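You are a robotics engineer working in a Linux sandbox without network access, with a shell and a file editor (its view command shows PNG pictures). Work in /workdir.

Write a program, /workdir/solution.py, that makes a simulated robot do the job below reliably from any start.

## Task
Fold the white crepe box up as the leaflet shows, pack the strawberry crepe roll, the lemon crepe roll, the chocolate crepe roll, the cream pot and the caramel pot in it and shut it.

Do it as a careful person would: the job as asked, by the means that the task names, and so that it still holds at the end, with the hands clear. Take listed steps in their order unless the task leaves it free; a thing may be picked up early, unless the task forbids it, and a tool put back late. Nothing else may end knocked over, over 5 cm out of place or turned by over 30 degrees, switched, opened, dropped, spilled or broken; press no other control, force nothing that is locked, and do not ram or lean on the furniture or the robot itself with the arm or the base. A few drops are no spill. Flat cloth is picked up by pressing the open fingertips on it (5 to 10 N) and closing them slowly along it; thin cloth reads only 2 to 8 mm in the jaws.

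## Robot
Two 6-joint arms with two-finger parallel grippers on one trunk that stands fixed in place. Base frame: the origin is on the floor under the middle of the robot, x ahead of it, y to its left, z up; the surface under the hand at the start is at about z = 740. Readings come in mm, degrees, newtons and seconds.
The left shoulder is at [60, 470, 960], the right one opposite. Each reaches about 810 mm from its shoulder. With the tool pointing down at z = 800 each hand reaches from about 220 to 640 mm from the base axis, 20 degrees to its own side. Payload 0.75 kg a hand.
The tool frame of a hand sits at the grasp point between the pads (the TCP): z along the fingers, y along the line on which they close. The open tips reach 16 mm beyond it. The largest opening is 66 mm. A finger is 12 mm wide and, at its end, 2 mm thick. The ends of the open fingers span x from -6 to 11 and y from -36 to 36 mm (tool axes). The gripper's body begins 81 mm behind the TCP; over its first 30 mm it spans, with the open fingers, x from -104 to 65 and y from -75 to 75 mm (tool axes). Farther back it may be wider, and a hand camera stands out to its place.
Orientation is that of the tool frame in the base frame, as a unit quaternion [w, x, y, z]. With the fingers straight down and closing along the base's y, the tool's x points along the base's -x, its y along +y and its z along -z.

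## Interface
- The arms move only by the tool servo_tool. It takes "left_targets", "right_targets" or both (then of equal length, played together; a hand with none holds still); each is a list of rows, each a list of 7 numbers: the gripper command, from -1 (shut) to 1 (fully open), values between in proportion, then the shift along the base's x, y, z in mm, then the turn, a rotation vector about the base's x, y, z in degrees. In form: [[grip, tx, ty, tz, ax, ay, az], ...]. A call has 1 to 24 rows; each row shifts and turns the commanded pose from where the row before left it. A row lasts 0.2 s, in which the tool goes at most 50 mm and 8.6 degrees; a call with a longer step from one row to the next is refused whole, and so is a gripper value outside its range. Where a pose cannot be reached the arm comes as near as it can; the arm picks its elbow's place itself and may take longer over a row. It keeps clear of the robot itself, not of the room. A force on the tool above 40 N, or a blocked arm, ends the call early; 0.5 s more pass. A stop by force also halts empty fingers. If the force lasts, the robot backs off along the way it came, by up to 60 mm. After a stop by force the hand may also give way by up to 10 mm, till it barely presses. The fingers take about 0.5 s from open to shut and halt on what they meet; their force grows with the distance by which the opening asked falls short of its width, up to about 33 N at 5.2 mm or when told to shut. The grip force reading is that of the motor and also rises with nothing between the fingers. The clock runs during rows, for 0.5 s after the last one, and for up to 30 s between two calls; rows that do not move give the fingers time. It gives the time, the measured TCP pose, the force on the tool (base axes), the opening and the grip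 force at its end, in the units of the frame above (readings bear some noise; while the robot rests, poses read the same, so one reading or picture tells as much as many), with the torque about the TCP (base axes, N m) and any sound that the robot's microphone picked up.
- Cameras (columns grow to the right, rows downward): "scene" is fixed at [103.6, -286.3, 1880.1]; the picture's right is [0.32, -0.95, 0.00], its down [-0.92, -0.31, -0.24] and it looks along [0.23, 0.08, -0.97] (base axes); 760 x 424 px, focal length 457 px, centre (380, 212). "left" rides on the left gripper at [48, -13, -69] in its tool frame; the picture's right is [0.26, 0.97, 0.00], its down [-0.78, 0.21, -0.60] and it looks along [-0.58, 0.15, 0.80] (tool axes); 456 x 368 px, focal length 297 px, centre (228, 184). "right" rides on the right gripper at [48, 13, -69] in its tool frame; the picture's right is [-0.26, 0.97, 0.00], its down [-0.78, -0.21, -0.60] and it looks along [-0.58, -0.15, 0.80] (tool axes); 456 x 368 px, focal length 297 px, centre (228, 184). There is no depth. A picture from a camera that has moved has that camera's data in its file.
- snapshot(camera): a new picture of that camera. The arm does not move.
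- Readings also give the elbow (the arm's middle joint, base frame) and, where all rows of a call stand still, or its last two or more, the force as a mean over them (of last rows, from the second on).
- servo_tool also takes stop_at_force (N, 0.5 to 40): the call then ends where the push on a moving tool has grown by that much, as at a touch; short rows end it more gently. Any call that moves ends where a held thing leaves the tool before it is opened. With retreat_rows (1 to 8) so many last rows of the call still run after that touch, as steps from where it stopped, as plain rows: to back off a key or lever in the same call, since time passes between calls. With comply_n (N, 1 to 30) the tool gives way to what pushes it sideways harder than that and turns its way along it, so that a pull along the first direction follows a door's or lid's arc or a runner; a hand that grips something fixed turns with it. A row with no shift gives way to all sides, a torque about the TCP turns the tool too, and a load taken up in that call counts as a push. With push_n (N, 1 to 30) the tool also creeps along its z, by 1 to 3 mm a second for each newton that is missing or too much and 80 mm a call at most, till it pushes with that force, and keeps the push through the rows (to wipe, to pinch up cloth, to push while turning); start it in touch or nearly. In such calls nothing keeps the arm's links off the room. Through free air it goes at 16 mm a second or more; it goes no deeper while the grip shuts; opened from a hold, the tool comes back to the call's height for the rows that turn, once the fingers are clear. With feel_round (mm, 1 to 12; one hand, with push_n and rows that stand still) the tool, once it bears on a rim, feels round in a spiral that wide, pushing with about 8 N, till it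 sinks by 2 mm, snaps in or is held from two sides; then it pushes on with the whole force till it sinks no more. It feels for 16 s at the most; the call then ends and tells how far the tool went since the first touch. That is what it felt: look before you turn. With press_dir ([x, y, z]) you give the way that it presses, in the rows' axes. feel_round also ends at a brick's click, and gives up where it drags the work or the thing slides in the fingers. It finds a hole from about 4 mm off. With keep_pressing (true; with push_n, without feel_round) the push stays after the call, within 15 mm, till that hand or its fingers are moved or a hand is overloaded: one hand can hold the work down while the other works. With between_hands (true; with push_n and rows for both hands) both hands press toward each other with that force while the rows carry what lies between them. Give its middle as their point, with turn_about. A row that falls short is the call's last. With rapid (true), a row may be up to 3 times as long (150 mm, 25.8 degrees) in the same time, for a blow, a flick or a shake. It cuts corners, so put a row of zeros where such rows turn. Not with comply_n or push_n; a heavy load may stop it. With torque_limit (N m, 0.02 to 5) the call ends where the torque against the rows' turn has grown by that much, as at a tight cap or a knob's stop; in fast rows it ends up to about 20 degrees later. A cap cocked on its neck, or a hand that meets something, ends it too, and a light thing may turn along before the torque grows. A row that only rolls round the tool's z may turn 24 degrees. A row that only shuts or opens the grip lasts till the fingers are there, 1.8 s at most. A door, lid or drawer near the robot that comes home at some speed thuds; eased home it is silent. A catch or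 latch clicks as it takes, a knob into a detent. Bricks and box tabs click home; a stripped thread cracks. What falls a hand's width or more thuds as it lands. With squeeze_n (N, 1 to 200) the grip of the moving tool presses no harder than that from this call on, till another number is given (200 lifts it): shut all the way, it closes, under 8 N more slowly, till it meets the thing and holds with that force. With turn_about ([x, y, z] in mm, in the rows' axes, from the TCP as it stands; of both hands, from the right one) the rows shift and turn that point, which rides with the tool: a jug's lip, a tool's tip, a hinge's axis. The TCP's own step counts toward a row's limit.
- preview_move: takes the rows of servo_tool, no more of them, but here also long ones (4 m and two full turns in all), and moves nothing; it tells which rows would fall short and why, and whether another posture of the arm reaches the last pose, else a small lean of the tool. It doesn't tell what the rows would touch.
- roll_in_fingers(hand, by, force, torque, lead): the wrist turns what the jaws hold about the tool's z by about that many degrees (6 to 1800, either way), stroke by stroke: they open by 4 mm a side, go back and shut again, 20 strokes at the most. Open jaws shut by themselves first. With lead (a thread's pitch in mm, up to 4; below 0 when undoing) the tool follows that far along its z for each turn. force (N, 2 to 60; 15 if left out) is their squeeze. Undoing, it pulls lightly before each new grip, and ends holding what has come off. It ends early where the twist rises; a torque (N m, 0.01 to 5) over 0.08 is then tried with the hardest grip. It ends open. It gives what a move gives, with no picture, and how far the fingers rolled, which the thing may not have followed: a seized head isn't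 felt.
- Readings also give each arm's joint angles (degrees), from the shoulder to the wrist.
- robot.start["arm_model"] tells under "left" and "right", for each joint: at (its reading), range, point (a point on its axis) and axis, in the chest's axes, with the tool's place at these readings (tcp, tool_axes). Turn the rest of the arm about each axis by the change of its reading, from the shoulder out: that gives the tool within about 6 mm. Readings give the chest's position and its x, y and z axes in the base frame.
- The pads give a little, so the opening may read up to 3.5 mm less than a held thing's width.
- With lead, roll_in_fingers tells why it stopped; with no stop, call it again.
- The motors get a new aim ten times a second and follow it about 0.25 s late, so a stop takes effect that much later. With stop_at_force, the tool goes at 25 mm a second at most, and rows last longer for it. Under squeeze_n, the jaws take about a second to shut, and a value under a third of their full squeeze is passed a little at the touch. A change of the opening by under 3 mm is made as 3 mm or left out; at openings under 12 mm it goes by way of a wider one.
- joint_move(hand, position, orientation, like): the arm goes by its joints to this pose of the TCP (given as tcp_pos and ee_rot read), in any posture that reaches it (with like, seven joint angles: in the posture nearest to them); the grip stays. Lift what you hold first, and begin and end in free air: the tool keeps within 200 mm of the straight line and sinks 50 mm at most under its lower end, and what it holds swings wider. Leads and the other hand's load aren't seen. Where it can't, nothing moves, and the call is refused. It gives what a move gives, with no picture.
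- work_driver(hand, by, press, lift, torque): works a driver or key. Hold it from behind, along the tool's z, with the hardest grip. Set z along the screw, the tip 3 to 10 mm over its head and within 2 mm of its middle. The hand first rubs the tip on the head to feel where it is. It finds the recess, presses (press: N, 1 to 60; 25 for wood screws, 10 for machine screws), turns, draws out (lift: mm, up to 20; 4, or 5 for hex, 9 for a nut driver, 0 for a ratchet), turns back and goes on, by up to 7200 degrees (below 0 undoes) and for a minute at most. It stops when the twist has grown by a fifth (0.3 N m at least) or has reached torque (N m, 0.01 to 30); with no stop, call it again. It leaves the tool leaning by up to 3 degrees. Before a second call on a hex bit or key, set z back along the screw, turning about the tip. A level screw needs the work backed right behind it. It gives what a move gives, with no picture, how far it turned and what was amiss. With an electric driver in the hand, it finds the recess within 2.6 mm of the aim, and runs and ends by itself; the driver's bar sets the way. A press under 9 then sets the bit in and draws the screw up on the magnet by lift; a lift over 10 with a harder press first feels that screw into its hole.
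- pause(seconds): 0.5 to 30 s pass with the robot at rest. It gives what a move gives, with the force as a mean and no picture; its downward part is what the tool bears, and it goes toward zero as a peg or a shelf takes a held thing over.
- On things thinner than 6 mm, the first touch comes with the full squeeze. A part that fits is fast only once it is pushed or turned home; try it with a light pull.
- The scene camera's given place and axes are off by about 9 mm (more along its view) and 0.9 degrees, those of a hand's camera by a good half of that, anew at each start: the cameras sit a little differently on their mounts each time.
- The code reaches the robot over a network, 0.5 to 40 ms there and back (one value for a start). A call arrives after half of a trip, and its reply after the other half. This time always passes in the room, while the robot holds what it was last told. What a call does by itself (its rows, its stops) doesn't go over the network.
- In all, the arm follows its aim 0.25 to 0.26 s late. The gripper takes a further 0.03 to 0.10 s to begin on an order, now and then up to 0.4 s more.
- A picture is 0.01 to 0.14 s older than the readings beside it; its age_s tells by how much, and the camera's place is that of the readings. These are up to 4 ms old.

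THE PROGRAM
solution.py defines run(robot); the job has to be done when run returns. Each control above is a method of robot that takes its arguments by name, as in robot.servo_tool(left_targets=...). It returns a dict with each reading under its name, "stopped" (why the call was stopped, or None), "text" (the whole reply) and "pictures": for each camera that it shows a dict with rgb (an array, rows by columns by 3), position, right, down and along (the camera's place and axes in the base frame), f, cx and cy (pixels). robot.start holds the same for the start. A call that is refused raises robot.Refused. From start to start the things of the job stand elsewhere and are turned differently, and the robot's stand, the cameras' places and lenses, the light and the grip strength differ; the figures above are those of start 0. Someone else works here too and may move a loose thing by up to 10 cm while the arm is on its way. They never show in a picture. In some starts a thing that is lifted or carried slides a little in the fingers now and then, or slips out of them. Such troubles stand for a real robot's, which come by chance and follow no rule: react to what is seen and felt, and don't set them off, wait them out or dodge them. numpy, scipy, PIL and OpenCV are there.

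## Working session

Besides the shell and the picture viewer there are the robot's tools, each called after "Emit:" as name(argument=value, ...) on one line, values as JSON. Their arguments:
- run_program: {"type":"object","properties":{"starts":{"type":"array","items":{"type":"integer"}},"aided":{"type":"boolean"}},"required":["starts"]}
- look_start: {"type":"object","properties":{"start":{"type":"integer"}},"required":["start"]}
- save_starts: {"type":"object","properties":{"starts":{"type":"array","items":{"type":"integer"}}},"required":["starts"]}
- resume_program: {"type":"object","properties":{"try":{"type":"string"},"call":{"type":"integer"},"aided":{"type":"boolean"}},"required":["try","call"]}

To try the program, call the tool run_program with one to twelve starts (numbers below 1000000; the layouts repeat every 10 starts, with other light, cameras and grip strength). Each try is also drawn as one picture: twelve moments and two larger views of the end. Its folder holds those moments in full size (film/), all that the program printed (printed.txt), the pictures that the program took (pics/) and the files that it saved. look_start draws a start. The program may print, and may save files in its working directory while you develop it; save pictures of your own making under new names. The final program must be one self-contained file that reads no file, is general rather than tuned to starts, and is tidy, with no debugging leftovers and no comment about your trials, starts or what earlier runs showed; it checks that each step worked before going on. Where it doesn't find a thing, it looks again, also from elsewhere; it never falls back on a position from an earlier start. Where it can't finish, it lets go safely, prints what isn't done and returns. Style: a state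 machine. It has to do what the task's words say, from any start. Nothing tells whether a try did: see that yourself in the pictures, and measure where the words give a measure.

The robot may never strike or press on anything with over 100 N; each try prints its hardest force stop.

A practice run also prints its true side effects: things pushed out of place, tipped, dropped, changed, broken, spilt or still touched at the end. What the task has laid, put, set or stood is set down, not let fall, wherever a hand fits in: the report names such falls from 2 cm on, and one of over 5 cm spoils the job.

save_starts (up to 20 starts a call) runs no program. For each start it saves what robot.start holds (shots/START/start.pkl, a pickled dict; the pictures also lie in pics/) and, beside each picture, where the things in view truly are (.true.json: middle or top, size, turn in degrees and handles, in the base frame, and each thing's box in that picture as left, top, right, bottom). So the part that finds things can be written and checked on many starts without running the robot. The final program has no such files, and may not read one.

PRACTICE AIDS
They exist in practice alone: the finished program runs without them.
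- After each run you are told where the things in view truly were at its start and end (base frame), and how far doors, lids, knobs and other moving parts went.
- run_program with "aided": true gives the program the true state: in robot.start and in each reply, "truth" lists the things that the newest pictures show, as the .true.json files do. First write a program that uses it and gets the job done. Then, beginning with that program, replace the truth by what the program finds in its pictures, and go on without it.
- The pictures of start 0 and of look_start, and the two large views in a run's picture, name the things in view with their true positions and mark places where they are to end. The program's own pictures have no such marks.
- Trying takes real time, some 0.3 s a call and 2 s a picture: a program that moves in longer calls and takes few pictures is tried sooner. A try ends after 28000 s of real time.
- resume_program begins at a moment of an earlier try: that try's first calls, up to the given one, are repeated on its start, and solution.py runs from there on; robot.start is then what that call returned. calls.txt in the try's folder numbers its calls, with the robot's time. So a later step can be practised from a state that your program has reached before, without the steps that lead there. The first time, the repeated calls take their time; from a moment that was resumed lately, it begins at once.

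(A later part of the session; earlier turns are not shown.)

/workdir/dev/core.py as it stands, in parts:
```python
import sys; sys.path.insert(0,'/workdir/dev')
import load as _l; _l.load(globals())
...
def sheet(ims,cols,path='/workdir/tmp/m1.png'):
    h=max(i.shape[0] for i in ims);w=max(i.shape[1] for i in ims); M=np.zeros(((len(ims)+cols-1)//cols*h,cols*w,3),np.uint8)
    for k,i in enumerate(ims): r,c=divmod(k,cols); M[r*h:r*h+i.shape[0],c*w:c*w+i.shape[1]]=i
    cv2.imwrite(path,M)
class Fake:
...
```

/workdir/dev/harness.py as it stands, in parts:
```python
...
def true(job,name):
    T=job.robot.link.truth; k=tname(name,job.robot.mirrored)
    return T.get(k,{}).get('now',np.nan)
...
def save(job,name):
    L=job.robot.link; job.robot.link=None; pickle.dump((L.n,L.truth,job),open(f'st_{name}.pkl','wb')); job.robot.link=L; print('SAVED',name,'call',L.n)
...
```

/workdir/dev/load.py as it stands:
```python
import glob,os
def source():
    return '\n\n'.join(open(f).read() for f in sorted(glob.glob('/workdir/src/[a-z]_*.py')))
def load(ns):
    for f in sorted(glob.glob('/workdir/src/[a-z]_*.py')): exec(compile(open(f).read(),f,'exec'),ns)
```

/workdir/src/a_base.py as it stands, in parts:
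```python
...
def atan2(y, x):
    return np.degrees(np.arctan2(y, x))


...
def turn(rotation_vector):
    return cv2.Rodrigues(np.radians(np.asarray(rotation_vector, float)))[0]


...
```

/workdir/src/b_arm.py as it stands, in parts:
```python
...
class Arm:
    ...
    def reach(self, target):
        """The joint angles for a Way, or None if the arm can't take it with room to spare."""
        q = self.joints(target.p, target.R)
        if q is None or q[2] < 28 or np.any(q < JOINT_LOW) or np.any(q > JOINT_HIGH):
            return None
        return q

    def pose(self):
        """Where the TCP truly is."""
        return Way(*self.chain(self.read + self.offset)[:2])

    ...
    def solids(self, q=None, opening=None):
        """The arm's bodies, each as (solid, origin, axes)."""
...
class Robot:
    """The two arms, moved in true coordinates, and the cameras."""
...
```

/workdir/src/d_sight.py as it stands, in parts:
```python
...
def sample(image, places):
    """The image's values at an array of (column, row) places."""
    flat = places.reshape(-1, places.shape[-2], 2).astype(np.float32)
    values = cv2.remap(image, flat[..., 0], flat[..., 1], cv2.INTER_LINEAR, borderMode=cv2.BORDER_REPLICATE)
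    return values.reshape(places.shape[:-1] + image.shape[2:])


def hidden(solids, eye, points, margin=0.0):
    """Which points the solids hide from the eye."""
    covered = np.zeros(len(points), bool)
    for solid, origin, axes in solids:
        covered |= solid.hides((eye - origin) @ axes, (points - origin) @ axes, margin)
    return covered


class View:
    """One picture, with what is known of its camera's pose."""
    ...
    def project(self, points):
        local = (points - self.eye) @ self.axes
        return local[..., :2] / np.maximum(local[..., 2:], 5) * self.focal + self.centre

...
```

```bash
cd /workdir; ls runs/099_start3/pics runs/099_start3/film; python3 - <<'E'
from PIL import Image
import glob
fs=sorted(glob.glob('runs/099_start3/pics/*.png'))[-3:]
W=Image.new('RGB',(1500,500))
W.paste(Image.open(fs[0]).crop((280,130,530,380)).resize((500,500)),(0,0)); W.paste(Image.open(fs[1]),(520,0)); W.paste(Image.open(fs[2]).crop((280,130,530,380)).resize((500,500),Image.BICUBIC),(1000,0)); W.save('tmp/m1.png')
E
```

```text
runs/099_start3/film:
00_978s.png
01_978s.png
02_1027s.png
03_1027s.png
04_1027s.png
05_1047s.png
06_1047s.png
07_1089s.png
08_1089s.png
09_1089s.png
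10_1089s.png
11_1089s.png

runs/099_start3/pics:
680_scene.json
680_scene.png
689_scene.json
689_scene.png
690_left.json
690_left.png
709_scene.json
709_scene.png
```

View /workdir/tmp/m1.png

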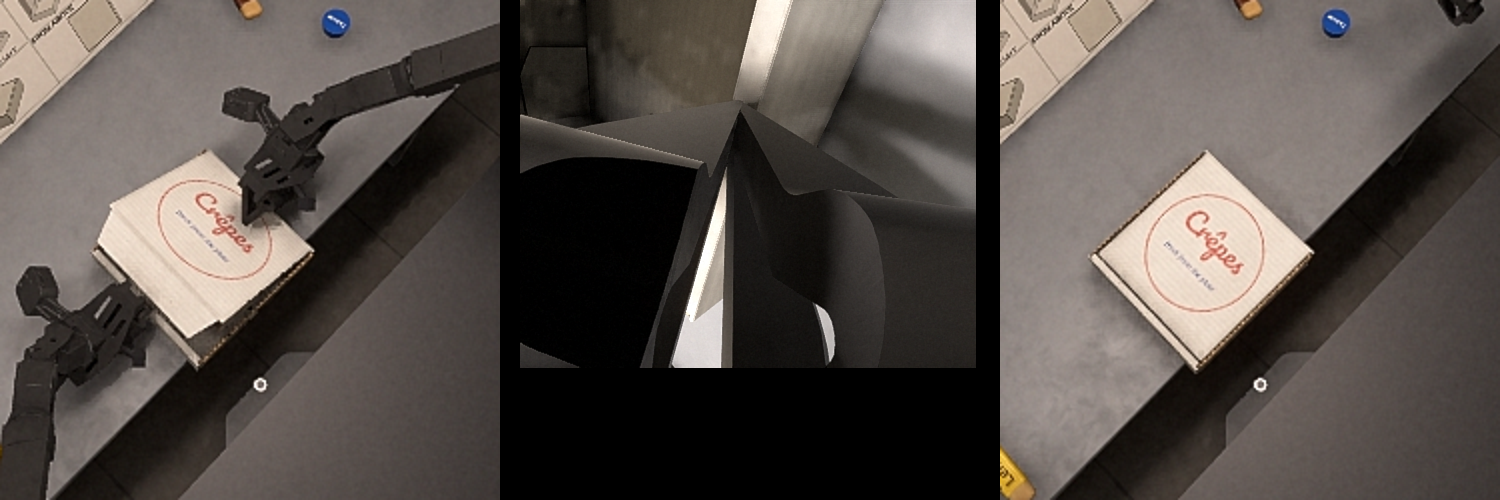

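```bash
cd /workdir; ls shots; ls shots/0 shots/0/pics; python3 - <<'E'
import sys; sys.path.insert(0,'/workdir/dev')
from core import *
import json
ims=[]
for s in range(10):
    st=pickle.load(open(f'shots/{s}/start.pkl','rb')); r=Robot(Fake(st)); v=View(r,'scene',np.zeros(6))
    xs=np.arange(820,140,-2.4); ys=np.arange(700,-720,-2.4)
    P=np.stack(np.broadcast_arrays(xs[:,None],ys[None,:],750.),-1)
    im=sample(v.rgb,v.project(P))[:,:,::-1].copy(); cv2.putText(im,str(s),(5,20),0,.7,(0,255,0),2); ims.append(im)
    import glob
    T=json.load(open(glob.glob(f'shots/{s}/pics/*scene*.true.json')[0])); T=T if isinstance(T,list) else T['things']
    print(s,[(t['name'].replace(' crepe roll','')[:5],[round(c) for c in t['centre'][:2]],round(t.get('yaw',0))) for t in T if 'centre' in t and ('box' not in t['name'] or t['name'].endswith('box'))])
sheet(ims,3)
E
```

```text
0
1
10
11
12
13
14
15
16
17
18
19
2
3
4
5
6
7
8
9
shots/0:
pics
start.pkl

shots/0/pics:
000_left.json
000_left.png
000_left.true.json
000_right.json
000_right.png
000_right.true.json
000_scene.json
000_scene.png
000_scene.true.json
0 [('white', [397, 154], 178), ('straw', [451, 466], -32), ('lemon', [654, 356], -144), ('choco', [624, -430], -144), ('cream', [348, -395], -99), ('caram', [328, -513], -80)]
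1 [('white', [487, -20], -178), ('straw', [384, 328], -49), ('lemon', [609, 349], -95), ('choco', [735, -402], 110), ('cream', [339, -415], -160), ('caram', [585, -493], 176)]
2 [('white', [447, -49], 2), ('straw', [435, 433], -143), ('lemon', [591, 417], -131), ('choco', [347, -393], -29), ('cream', [344, -538], 166), ('caram', [474, -521], -147)]
3 [('white', [446, 94], -174), ('straw', [510, 460], 2), ('lemon', [376, 347], 18), ('choco', [641, -338], 161), ('cream', [482, -394], 10), ('caram', [545, -498], -169)]
4 [('white', [465, 59], -175), ('straw', [405, 439], 113), ('lemon', [693, 336], -178), ('choco', [404, -426], -164), ('cream', [303, -165], -116), ('caram', [668, -333], -6)]
5 [('white', [403, 8], 158), ('straw', [324, 419], 125), ('lemon', [626, 372], 5), ('choco', [392, -511], 166), ('cream', [566, -303], -111), ('caram', [695, -282], -39)]
6 [('white', [437, 29], 175), ('straw', [337, 269], 62), ('lemon', [553, 361], 165), ('choco', [591, -385], -9), ('cream', [582, -525], -39), ('caram', [443, -480], -56)]
7 [('white', [382, 119], -178), ('straw', [369, 434], 124), ('lemon', [658, 469], 116), ('choco', [541, -427], -160), ('cream', [376, -387], -77), ('caram', [307, -403], -171)]
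8 [('white', [338, 122], 162), ('straw', [322, 466], -99), ('lemon', [511, 485], 174), ('choco', [416, -287], -11), ('cream', [601, -288], 13), ('caram', [353, -364], -43)]
9 [('white', [373, 83], 152), ('straw', [439, 422], -106), ('lemon', [619, 268], 172), ('choco', [421, -328], -69), ('cream', [417, -511], 27), ('caram', [573, -483], -40)]
```

View /workdir/tmp/m1.png

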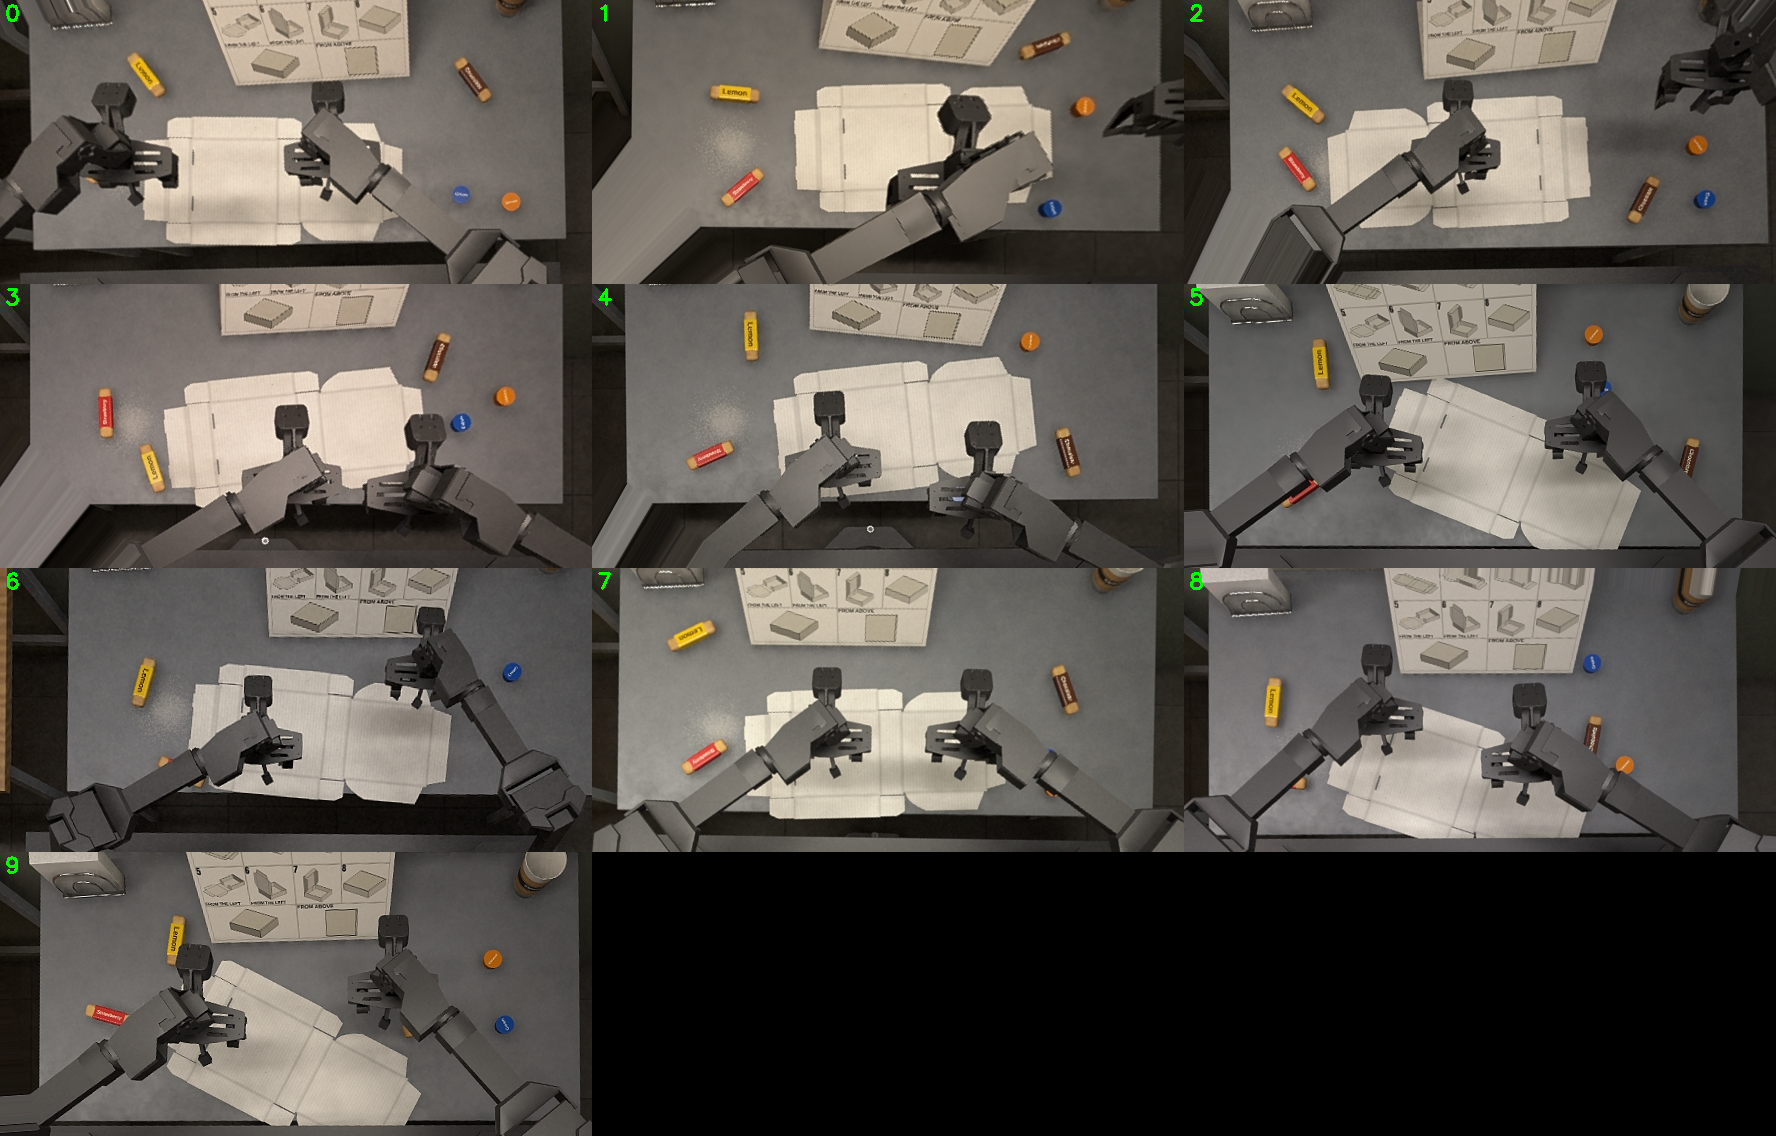

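```bash
cd /workdir; cat > tmp/t1.py <<'E'
import sys; sys.path.insert(0,'/workdir/dev')
from core import *
eyes=[]
for s in range(10):
    st=pickle.load(open(f'shots/{s}/start.pkl','rb')); r=Robot(Fake(st)); v=View(r,'scene',np.zeros(6)); eyes.append(v)
    print(s,v.eye.round(),[a.pose().p.round() for a in r.arms],[a.read.round() for a in r.arms], [st[n+'_joint angles'][2] for n in ('left','right')])
P=np.array([(x,y,750.) for x in range(280,760,10) for y in range(-600,600,10)])
for p,away in (((330,400,1000),0),((250,600,1020),0),((200,640,1020),0),((230,560,1120),0),((230,470,1150),0),((180,620,1100),0),((160,660,1000),0)):
    parts=[]
    for a in r.arms:
        t=vec(p[0],p[1]*a.side,p[2]); ang=atan2(*(t-a.shoulder)[1::-1])
        q=a.reach(Way(t,turn(EZ*ang)@DOWN))
        if q is not None: parts+=a.solids(q,66)
    print(p,q,[round(100*hidden(parts,v.eye,P,15).mean(),1) for v in eyes])
print([round(100*np.mean(np.all((v.project(P)>0)&(v.project(P)<v.size),1)),1) for v in eyes])
E
python3 tmp/t1.py
```

```text
0 [ 104. -286. 1880.] [array([ 314.,  164., 1070.]), array([ 320., -150., 1052.])] [array([50.,  8., 78., -0., 95., 50.]), array([51., 11., 78., -0., 92., 51.])] [0.0, 0.0]
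1 [ 140.  419. 1658.] [array([ 276.,   86., 1067.]), array([ 407., -286., 1050.])] [array([61., 17., 65., -0., 98., 61.]), array([28.,  7., 83.,  0., 91., 28.])] [0.0, 0.0]
2 [  62.  164. 1836.] [array([340.,  91., 984.]), array([ 458., -326., 1009.])] [array([53., 24., 71.,  0., 86., 53.]), array([20., 13., 82., -0., 85., 20.])] [0.0, 0.0]
3 [ 182.  198. 1844.] [array([ 277.,   80., 1064.]), array([ 265., -115., 1071.])] [array([61., 19., 64.,  0., 98., 61.]), array([60., 11., 74., -0., 96., 60.])] [0.0, 0.0]
4 [ 238.  135. 1845.] [array([ 324.,  140., 1050.]), array([ 275.,  -89., 1062.])] [array([51., 13., 75.,  0., 93., 51.]), array([61., 17., 67.,  0., 97., 60.])] [0.0, 0.0]
5 [ 109. -101. 1881.] [array([326., 136., 997.]), array([ 354., -221., 1001.])] [array([52., 14., 83., -0., 83., 51.]), array([40.,  6., 93.,  0., 81., 40.])] [0.0, 0.0]
6 [ -18.  -22. 2158.] [array([ 283.,   60., 1059.]), array([ 444., -252.,  974.])] [array([ 62.,  24.,  57.,  -0., 100.,  61.]), array([30., 18., 82., -0., 81., 29.])] [0.0, 0.0]
7 [ 127.   75. 1894.] [array([332., 119., 995.]), array([ 330., -124.,  997.])] [array([52., 18., 78., -0., 85., 52.]), array([52., 17., 79., -0., 85., 52.])] [0.0, 0.0]
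8 [ 149.   15. 1837.] [array([380., 172., 983.]), array([ 278.,  -81., 1069.])] [array([43., 17., 82., -0., 82., 43.]), array([61., 19., 63., -0., 99., 61.])] [0.0, 0.0]
9 [ 154. -113. 1875.] [array([ 334.,  114., 1044.]), array([ 399., -212.,  994.])] [array([53., 19., 67., -0., 95., 52.]), array([37., 14., 84., -0., 83., 37.])] [0.0, 0.0]
(330, 400, 1000) [ 14.5 -13.8 116.5   0.   77.3   0. ] [np.float64(18.7), np.float64(22.4), np.float64(18.6), np.float64(16.3), np.float64(14.7), np.float64(17.6), np.float64(21.2), np.float64(17.2), np.float64(16.1), np.float64(16.9)]
(250, 600, 1020) [-34.4 -23.9 121.3   0.   82.6  -0. ] [np.float64(0.0), np.float64(0.5), np.float64(0.0), np.float64(0.0), np.float64(0.0), np.float64(0.0), np.float64(0.0), np.float64(0.0), np.float64(0.0), np.float64(0.0)]
(200, 640, 1020) [-50.5 -25.9 122.8   0.   83.1   0. ] [np.float64(0.0), np.float64(0.0), np.float64(0.0), np.float64(0.0), np.float64(0.0), np.float64(0.0), np.float64(0.0), np.float64(0.0), np.float64(0.0), np.float64(0.0)]
(230, 560, 1120) [-27.9 -30.2 106.6   0.  103.6  -0. ] [np.float64(0.3), np.float64(2.1), np.float64(0.0), np.float64(0.0), np.float64(0.0), np.float64(0.0), np.float64(0.0), np.float64(0.0), np.float64(0.0), np.float64(0.0)]
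(230, 470, 1150) [  0.  -32.5 102.1   0.  110.5   0. ] [np.float64(6.9), np.float64(16.6), np.float64(1.5), np.float64(1.5), np.float64(0.1), np.float64(0.6), np.float64(1.7), np.float64(0.2), np.float64(0.0), np.float64(0.6)]
(180, 620, 1100) [-51.3 -31.  111.    0.  100.   -0. ] [np.float64(0.0), np.float64(0.0), np.float64(0.0), np.float64(0.0), np.float64(0.0), np.float64(0.0), np.float64(0.0), np.float64(0.0), np.float64(0.0), np.float64(0.0)]
(160, 660, 1000) [-62.2 -26.4 127.    0.   79.4  -0. ] [np.float64(0.0), np.float64(0.0), np.float64(0.0), np.float64(0.0), np.float64(0.0), np.float64(0.0), np.float64(0.0), np.float64(0.0), np.float64(0.0), np.float64(0.0)]
[np.float64(100.0), np.float64(97.3), np.float64(99.0), np.float64(98.6), np.float64(99.7), np.float64(100.0), np.float64(100.0), np.float64(100.0), np.float64(100.0), np.float64(100.0)]
```

```bash
cd /workdir; ls; wc -l src/* dev/*; cat src/a_base.py src/b_arm.py
```

```text
dev
pics
runs
shots
solution.py
src
start0
tmp
     96 src/a_base.py
    282 src/b_arm.py
    147 src/c_box.py
    206 src/d_sight.py
    116 src/f_cell.py
    317 src/g_fold.py
    127 src/h_lid.py
      0 dev/__pycache__
     24 dev/core.py
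     40 dev/exp_cycle.py
     24 dev/exp_pinch.py
     30 dev/exp_slip.py
     33 dev/exp_trials.py
     65 dev/fit0.py
     25 dev/fit1.py
     78 dev/harness.py
    235 dev/lib.py
      5 dev/load.py
     20 dev/vis.py
   1870 total
"""Fold a roll-end box up from its flat blank, pack it and shut it, with two arms.

Lengths are in mm, angles in degrees and forces in N.  The program works in a frame in which the
blank's lid lies to the robot's right; if it lies to the left, readings and orders are mirrored.
"""
import re
from collections import namedtuple

import cv2
import numpy as np
from scipy.spatial import ConvexHull
from scipy.spatial.transform import Rotation

TABLE = 740.0
EX, EY, EZ = np.eye(3)
ZERO = np.zeros(3)


class Trouble(Exception):
    """A step did not go as planned."""


class Slipped(Trouble):
    """What the fingers held has left them."""


# ---------------------------------------------------------------------------------- geometry

def vec(*values):
    return np.array(values, float)


def norm(v):
    return float(np.linalg.norm(v))


def unit(v):
    return np.asarray(v, float) / norm(v)


def sin(angle):
    return np.sin(np.radians(angle))


def cos(angle):
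    return np.cos(np.radians(angle))


def atan2(y, x):
    return np.degrees(np.arctan2(y, x))


def wrap(angle):
    return (angle + 180) % 360 - 180


def turn(rotation_vector):
    return cv2.Rodrigues(np.radians(np.asarray(rotation_vector, float)))[0]


def turn_vector(matrix):
    return Rotation.from_matrix(matrix).as_rotvec(degrees=True)


def tool_axes(along, closing):
    """The tool's orientation with its fingers along one direction and closing along another."""
    z = unit(along)
    y = unit(closing - z * (z @ closing))
    return np.column_stack([np.cross(y, z), y, z])


class Solid:
    """A convex body, given by its corners."""

    def __init__(self, corners):
        self.corners = np.array(corners, float)
        planes = np.unique(ConvexHull(self.corners).equations.round(5), axis=0)
        self.normals, self.offsets = planes[:, :3], planes[:, 3]

    @classmethod
    def block(cls, xs, ys, zs):
        return cls([(x, y, z) for x in xs for y in ys for z in zs])

    def distance(self, points):
        """How far each point lies outside (less than the true distance near corners)."""
        return (points @ self.normals.T + self.offsets).max(-1)

    def hides(self, eye, points, margin=0.0):
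        """Whether the body lies between the eye and each point."""
        start = self.normals @ eye + self.offsets - margin
        rate = (points - eye) @ self.normals.T
        with np.errstate(divide='ignore', invalid='ignore'):
            at = -start / rate
        enter = np.where(rate < 0, at, 0).max(1)
        leave = np.where(rate >= 0, at, 1).min(1)
        return np.maximum(enter, 0) < np.minimum(leave, 1)
# -------------------------------------------------------------------------------------- arms

OPEN = 66.0
TIP = vec(2.5, 0, 16)                       # the middle of the shut fingertips, in tool axes
DOWN = np.diag([-1.0, 1.0, -1.0])
MOST = 35.0                                 # the largest force reading that is planned for
JOINT_LOW = vec(-175, -102, 4, -172, 12, -172)
JOINT_HIGH = vec(175, 68, 176, 172, 124, 172)
PLAY = vec(.15, .68, .42, .2, .22, .2)      # how far friction keeps each joint behind its aim
SAG = vec(0, .16, .17, 1.0, .1, .3)         # how far each joint gives to gravity, per N m
GIVE = vec(.8, .21, .21, .8, .35, 2.0)      # how far it gives to a load on the tool, per N m

BODY = [Solid.block((-24, 24), (-75, 75), (-125, -81)),
        Solid.block((38, 68), (-35, 35), (-95, -58)),
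        Solid.block((-104, -24), (-45, 45), (-145, -92)),
        Solid.block((-35, 35), (-35, 35), (-200, -125))]
FINGER = Solid([(TIP[0] + x * half, y, z) for x in (-1, 1)
                for z, half, thick in ((16, 6, 2), (-39, 23, 20), (-62, 30, 20), (-81, 30, 20))
                for y in (0, thick)])

Way = namedtuple('Way', 'p R grip push', defaults=(None, None))
Way.__doc__ = """A pose of the TCP, with the opening and the force to exert there."""


def way(place, axes, point=TIP, grip=None, push=None):
    """The Way that puts a point of the tool at a place."""
    return Way(place - axes @ point, axes, grip, push)


def finger_tip(side, opening=OPEN):
    """The inner edge of the tip of the finger on the tool's +y or -y side."""
    return TIP + vec(0, side * opening / 2, 0)


class Arm:
    """One arm: its kinematics, its errors and what it was last told."""

    def __init__(self, name):
        self.name = name
        self.side = 1 if name == 'left' else -1
        self.shoulder = vec(60, 470 * self.side, 960)
        self.offset = np.zeros(6)       # true less read joint angles
        self.mount = np.zeros(6)        # shift and turn of the camera on its mount
        self.sense = np.zeros(6)        # which way each joint last moved
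        self.read = self.aim = self.order = None
        self.force = ZERO
        self.opening = self.grip = OPEN
        self.push = ZERO

    def chain(self, q):
        """The TCP's place and axes, and a point on and the direction of each joint's axis."""
        roll = -self.side * EZ
        links = ((ZERO, roll), (ZERO, EY), (vec(59.5, 0, 300), EY),
                 (300 * EZ, roll), (ZERO, EY), (ZERO, roll))
        p, R, points, axes = self.shoulder, np.eye(3), [], []
        for (shift, axis), angle in zip(links, q):
            p = p + R @ shift
            points.append(p)
            axes.append(R @ axis)
            R = R @ turn(axis * angle)
        return p + 199.8 * R[:, 2], R, np.array(points), np.array(axes)

    def joints(self, p, R):
        """The joint angles for a pose of the TCP, or None if it is too far away."""
        wrist = p - 199.8 * R[:, 2] - self.shoulder
        upper, skew = np.hypot(59.5, 300), atan2(59.5, 300)
        c = (wrist @ wrist - upper ** 2 - 300 ** 2) / (600 * upper)
        if abs(c) > 1:
            return None
        bend = np.degrees(np.arccos(c))
        waist = atan2(wrist[1], wrist[0])
        lift = atan2(norm(wrist[:2]), wrist[2]) - atan2(300 * sin(bend), upper + 300 * c) - skew
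        M = (turn(waist * EZ) @ turn((lift + bend + skew) * EY)).T @ R
        s = -self.side
        return vec(s * waist, lift, bend + skew, s * atan2(M[1, 2], M[0, 2]),
                   atan2(norm(M[:2, 2]), M[2, 2]), s * atan2(M[2, 1], -M[2, 0]))

    def reach(self, target):
        """The joint angles for a Way, or None if the arm can't take it with room to spare."""
        q = self.joints(target.p, target.R)
        if q is None or q[2] < 28 or np.any(q < JOINT_LOW) or np.any(q > JOINT_HIGH):
            return None
        return q

    def pose(self):
        """Where the TCP truly is."""
        return Way(*self.chain(self.read + self.offset)[:2])

    def aimed(self):
        """Where the TCP is meant to be."""
        return Way(*self.chain(self.aim)[:2])

    def place(self, point=TIP):
        p, R = self.pose()[:2]
        return p + R @ point

    def lag(self, q, push):
        """How far the joints stay behind their orders at these angles."""
        p, R, points, axes = self.chain(q)
        elbow, wrist = points[2], points[3]
        moment = GIVE * np.sum(np.cross(axes, p - points) * push, 1) / 1000
        for last, mass, middle in ((2, .8, (self.shoulder + elbow) / 2), (3, .7, (elbow + wrist) / 2),
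                                   (6, .8, wrist + R @ vec(-10, 0, 100))):
            moment[:last] += (SAG * np.cross(axes, middle - points)[:, 2])[:last] * mass * 9.81e-3
        return moment + PLAY * self.sense

    def bearable(self, q, push):
        """As much of a push as keeps the force reading, with the joints' friction in it, off its limit."""
        p, _, points, axes = self.chain(q)
        levers = np.hstack([np.cross(axes, p - points) / 1000, axes])
        friction = np.linalg.solve(levers, PLAY * self.sense / GIVE)[:3]
        return next((push * share for share in np.arange(1, .3, -.03) if norm(push * share + friction) < MOST), push * .3)

    def row(self, q, grip, push):
        """The servo row that brings the joints to these true angles."""
        self.sense = np.clip(self.sense + (q - self.aim) / .08, -1, 1)
        self.aim, self.grip, self.push = q, grip, push
        p, R = self.chain(q - self.offset + self.lag(q, self.bearable(q, push)))[:2]
        (p0, R0), self.order = self.order, (p, R)
        return [np.clip(2 * grip / OPEN - 1, -1, 1), *(p - p0), *turn_vector(R @ R0.T)]

    def learn(self):
        """Work out, from where the arm has come to rest in free air, what the robot takes its order to be."""
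        error = self.aim - self.read - self.offset
        stuck = np.abs(self.sense) < .9
        share = stuck * (np.clip(self.sense + error / PLAY, -1, 1) - self.sense) * PLAY
        self.order = self.chain(self.aim - self.offset + self.lag(self.aim, ZERO) - error + share)[:2]
        return error

    def solids(self, q=None, opening=None):
        """The arm's bodies, each as (solid, origin, axes)."""
        p, R, points, _ = self.chain(self.read + self.offset if q is None else q)
        half = (self.opening if opening is None else opening) / 2
        parts = [(body, p, R) for body in BODY]
        parts += [(FINGER, p + R[:, 1] * s * half, R * vec(1, s, 1)) for s in (1, -1)]
        for a, b in ((points[0], points[2]), (points[2], points[3])):
            parts.append((LINK, a, tool_axes(b - a, np.cross(b - a, EZ) + 1e-6 * EY)))
        return parts


LINK = Solid.block((-45, 45), (-45, 45), (-40, 335))


class Robot:
    """The two arms, moved in true coordinates, and the cameras."""

    def __init__(self, link):
        self.link = link
        self.mirrored = False
        self.left, self.right = self.arms = Arm('left'), Arm('right')
        self.clicks = 0
        self.take(link.start)
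        for arm in self.arms:
            self.restart(arm)
            arm.order = (arm.order[0] + vec(1, 0, 8), DOWN)

    def outer(self, name):
        """What the robot calls this hand or camera."""
        return {'left': 'right', 'right': 'left'}.get(name, name) if self.mirrored else name

    def flip(self):
        return vec(1, -1 if self.mirrored else 1, 1)

    def mirror(self):
        """Swap left and right in all that follows."""
        self.mirrored = not self.mirrored
        self.left, self.right = self.arms = self.right, self.left
        m = vec(1, -1, 1)
        for arm, name in zip(self.arms, ('left', 'right')):
            arm.name, arm.side, arm.shoulder = name, -arm.side, arm.shoulder * m
            arm.order = (arm.order[0] * m, arm.order[1] * np.outer(m, m))

    def take(self, reply):
        m = self.flip()
        for arm in self.arms:
            name = self.outer(arm.name)
            w, x, y, z = reply[name + '_ee_rot']
            R = Rotation.from_quat([x, y, z, w]).as_matrix() * np.outer(m, m)
            q = arm.joints(np.array(reply[name + '_tcp_pos']) * m, R)
            arm.read = np.delete(reply[name + '_joint angles'], 2) if q is None else q
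            arm.opening = reply[name + '_opening']
            arm.force = np.array(reply[name + '_force']) * m
        self.time = reply['t']
        self.clicks += sum(line.count('click') for line in reply['text'].splitlines() if line.startswith('heard'))

    @staticmethod
    def restart(arm):
        """After a stop the orders go on from where the arm stands."""
        arm.aim, arm.order, arm.push = arm.read + arm.offset, arm.chain(arm.read)[:2], ZERO

    def play(self, steps, holding=False, **options):
        """Send each arm through its list of (joint angles, opening, push)."""
        m = self.flip()
        signs = np.r_[1, m, m * m[1]]
        table, owners = [], []
        for i in range(max(map(len, steps.values()))):
            rows = np.array([signs * arm.row(*path[min(i, len(path) - 1)]) for arm, path in steps.items()])
            parts = int(max(max(norm(row[1:4]) / 49, norm(row[4:]) / 8.5) for row in rows)) + 1
            rows[:, 1:] /= parts
            table, owners = table + [rows] * parts, owners + [i] * parts
        for first in range(0, len(table), 24):
            chunk = np.array(table[first:first + 24])
            rows = {self.outer(arm.name) + '_targets': chunk[:, i].tolist() for i, arm in enumerate(steps)}
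            reply = self.link.servo_tool(**rows, **options)
            self.take(reply)
            why = reply['stopped'] or ('out of reach' if any('reach' in key for key in reply) else '')
            if not why:
                continue
            for arm in steps:
                self.restart(arm)
            if 'left the tool' not in why:
                raise Trouble(f'the move was stopped: {why}')
            if holding:
                raise Slipped('what the fingers held has left them')
            row = re.search(r'row (\d+)', why)
            done = owners[first + min(int(row[1]) if row else 24, len(chunk)) - 1]
            return self.play({arm: path[min(done, len(path) - 1):] for arm, path in steps.items()}, **options)

    def move(self, paths, speed=26.0, spin=5.5, hold=0, **options):
        """Move the arms in straight lines through their Ways, which they pass together."""
        paths = {arm: [path] if isinstance(path, Way) else path for arm, path in paths.items()}
        now = {arm: arm.aimed()._replace(grip=arm.grip, push=arm.push) for arm in paths}
        steps = {arm: [] for arm in paths}
        for i in range(max(map(len, paths.values()))):
            legs, count = {}, 1
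            for arm, path in paths.items():
                a, b = now[arm], path[min(i, len(path) - 1)]
                b = Way(b.p, b.R, a.grip if b.grip is None else b.grip, ZERO if b.push is None else b.push)
                swing = turn_vector(b.R @ a.R.T)
                count = max(count, int(np.ceil(max(norm(b.p - a.p) / speed + norm(b.push - a.push) / 12, norm(swing) / spin) - 1e-3)))
                legs[arm], now[arm] = (a, b, swing), b
            for arm, (a, b, swing) in legs.items():
                for t in np.arange(1, count + 1) / count:
                    q = arm.reach(Way(a.p + (b.p - a.p) * t, turn(swing * t) @ a.R))
                    if q is None:
                        raise Trouble(f'the {self.outer(arm.name)} arm does not reach {b.p.round()}')
                    steps[arm].append((q, a.grip + (b.grip - a.grip) * t, a.push + (b.push - a.push) * t))
        self.play({arm: path + path[-1:] * hold for arm, path in steps.items()}, **options)

    def swing(self, targets):
        """Move the arms through free air, each joint evenly."""
        steps = {}
        for arm, target in targets.items():
            end = arm.reach(target)
            if end is None:
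                raise Trouble(f'the {self.outer(arm.name)} arm does not reach {target.p.round()}')
            probe = [arm.chain(q) for q in np.linspace(arm.aim, end, 11)]
            pace = max(max(norm(a[0] - b[0]) / 34, norm(turn_vector(a[1] @ b[1].T)) / 6.8)
                       for a, b in zip(probe, probe[1:]))
            grip = arm.grip if target.grip is None else target.grip
            steps[arm] = [(q, grip, ZERO) for q in np.linspace(arm.aim, end, int(10 * pace) + 2)[1:]]
        self.play(steps)
        for arm in steps:
            arm.learn()

    def settle(self, *arms, within=0.7):
        """Correct what the arms, in free air, still are off their aims."""
        for _ in range(2):
            off = [arm for arm in arms if norm(arm.pose().p - arm.aimed().p) > within]
            if not off:
                break
            for arm in off:
                error = arm.learn()
                arm.sense = np.where(np.abs(error) > .04, np.sign(error), arm.sense)
            self.play({arm: [(arm.aim, arm.grip, ZERO)] for arm in off})

    def set_grip(self, arm, opening, rows=3, **options):
        self.play({arm: [(arm.aim, opening, arm.push)] * rows}, **options)

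    def wait(self, seconds):
        self.take(self.link.pause(seconds=seconds))

    def picture(self, camera):
        """A new picture, as (pixels, focal length, centre, camera place, camera axes)."""
        name = self.outer(camera)
        shot = self.link.snapshot(camera=name)['pictures'][name]
        m = self.flip()
        rgb, centre = np.asarray(shot['rgb']), vec(shot['cx'], shot['cy'])
        axes = np.column_stack([shot['right'], shot['down'], shot['along']]) * m[:, None]
        if self.mirrored:
            rgb, centre[0], axes[:, 0] = rgb[:, ::-1].copy(), rgb.shape[1] - centre[0], -axes[:, 0]
        return rgb, shot['f'], centre - .5, np.array(shot['position']) * m, axeswc: dev/__pycache__: Is a directory
```

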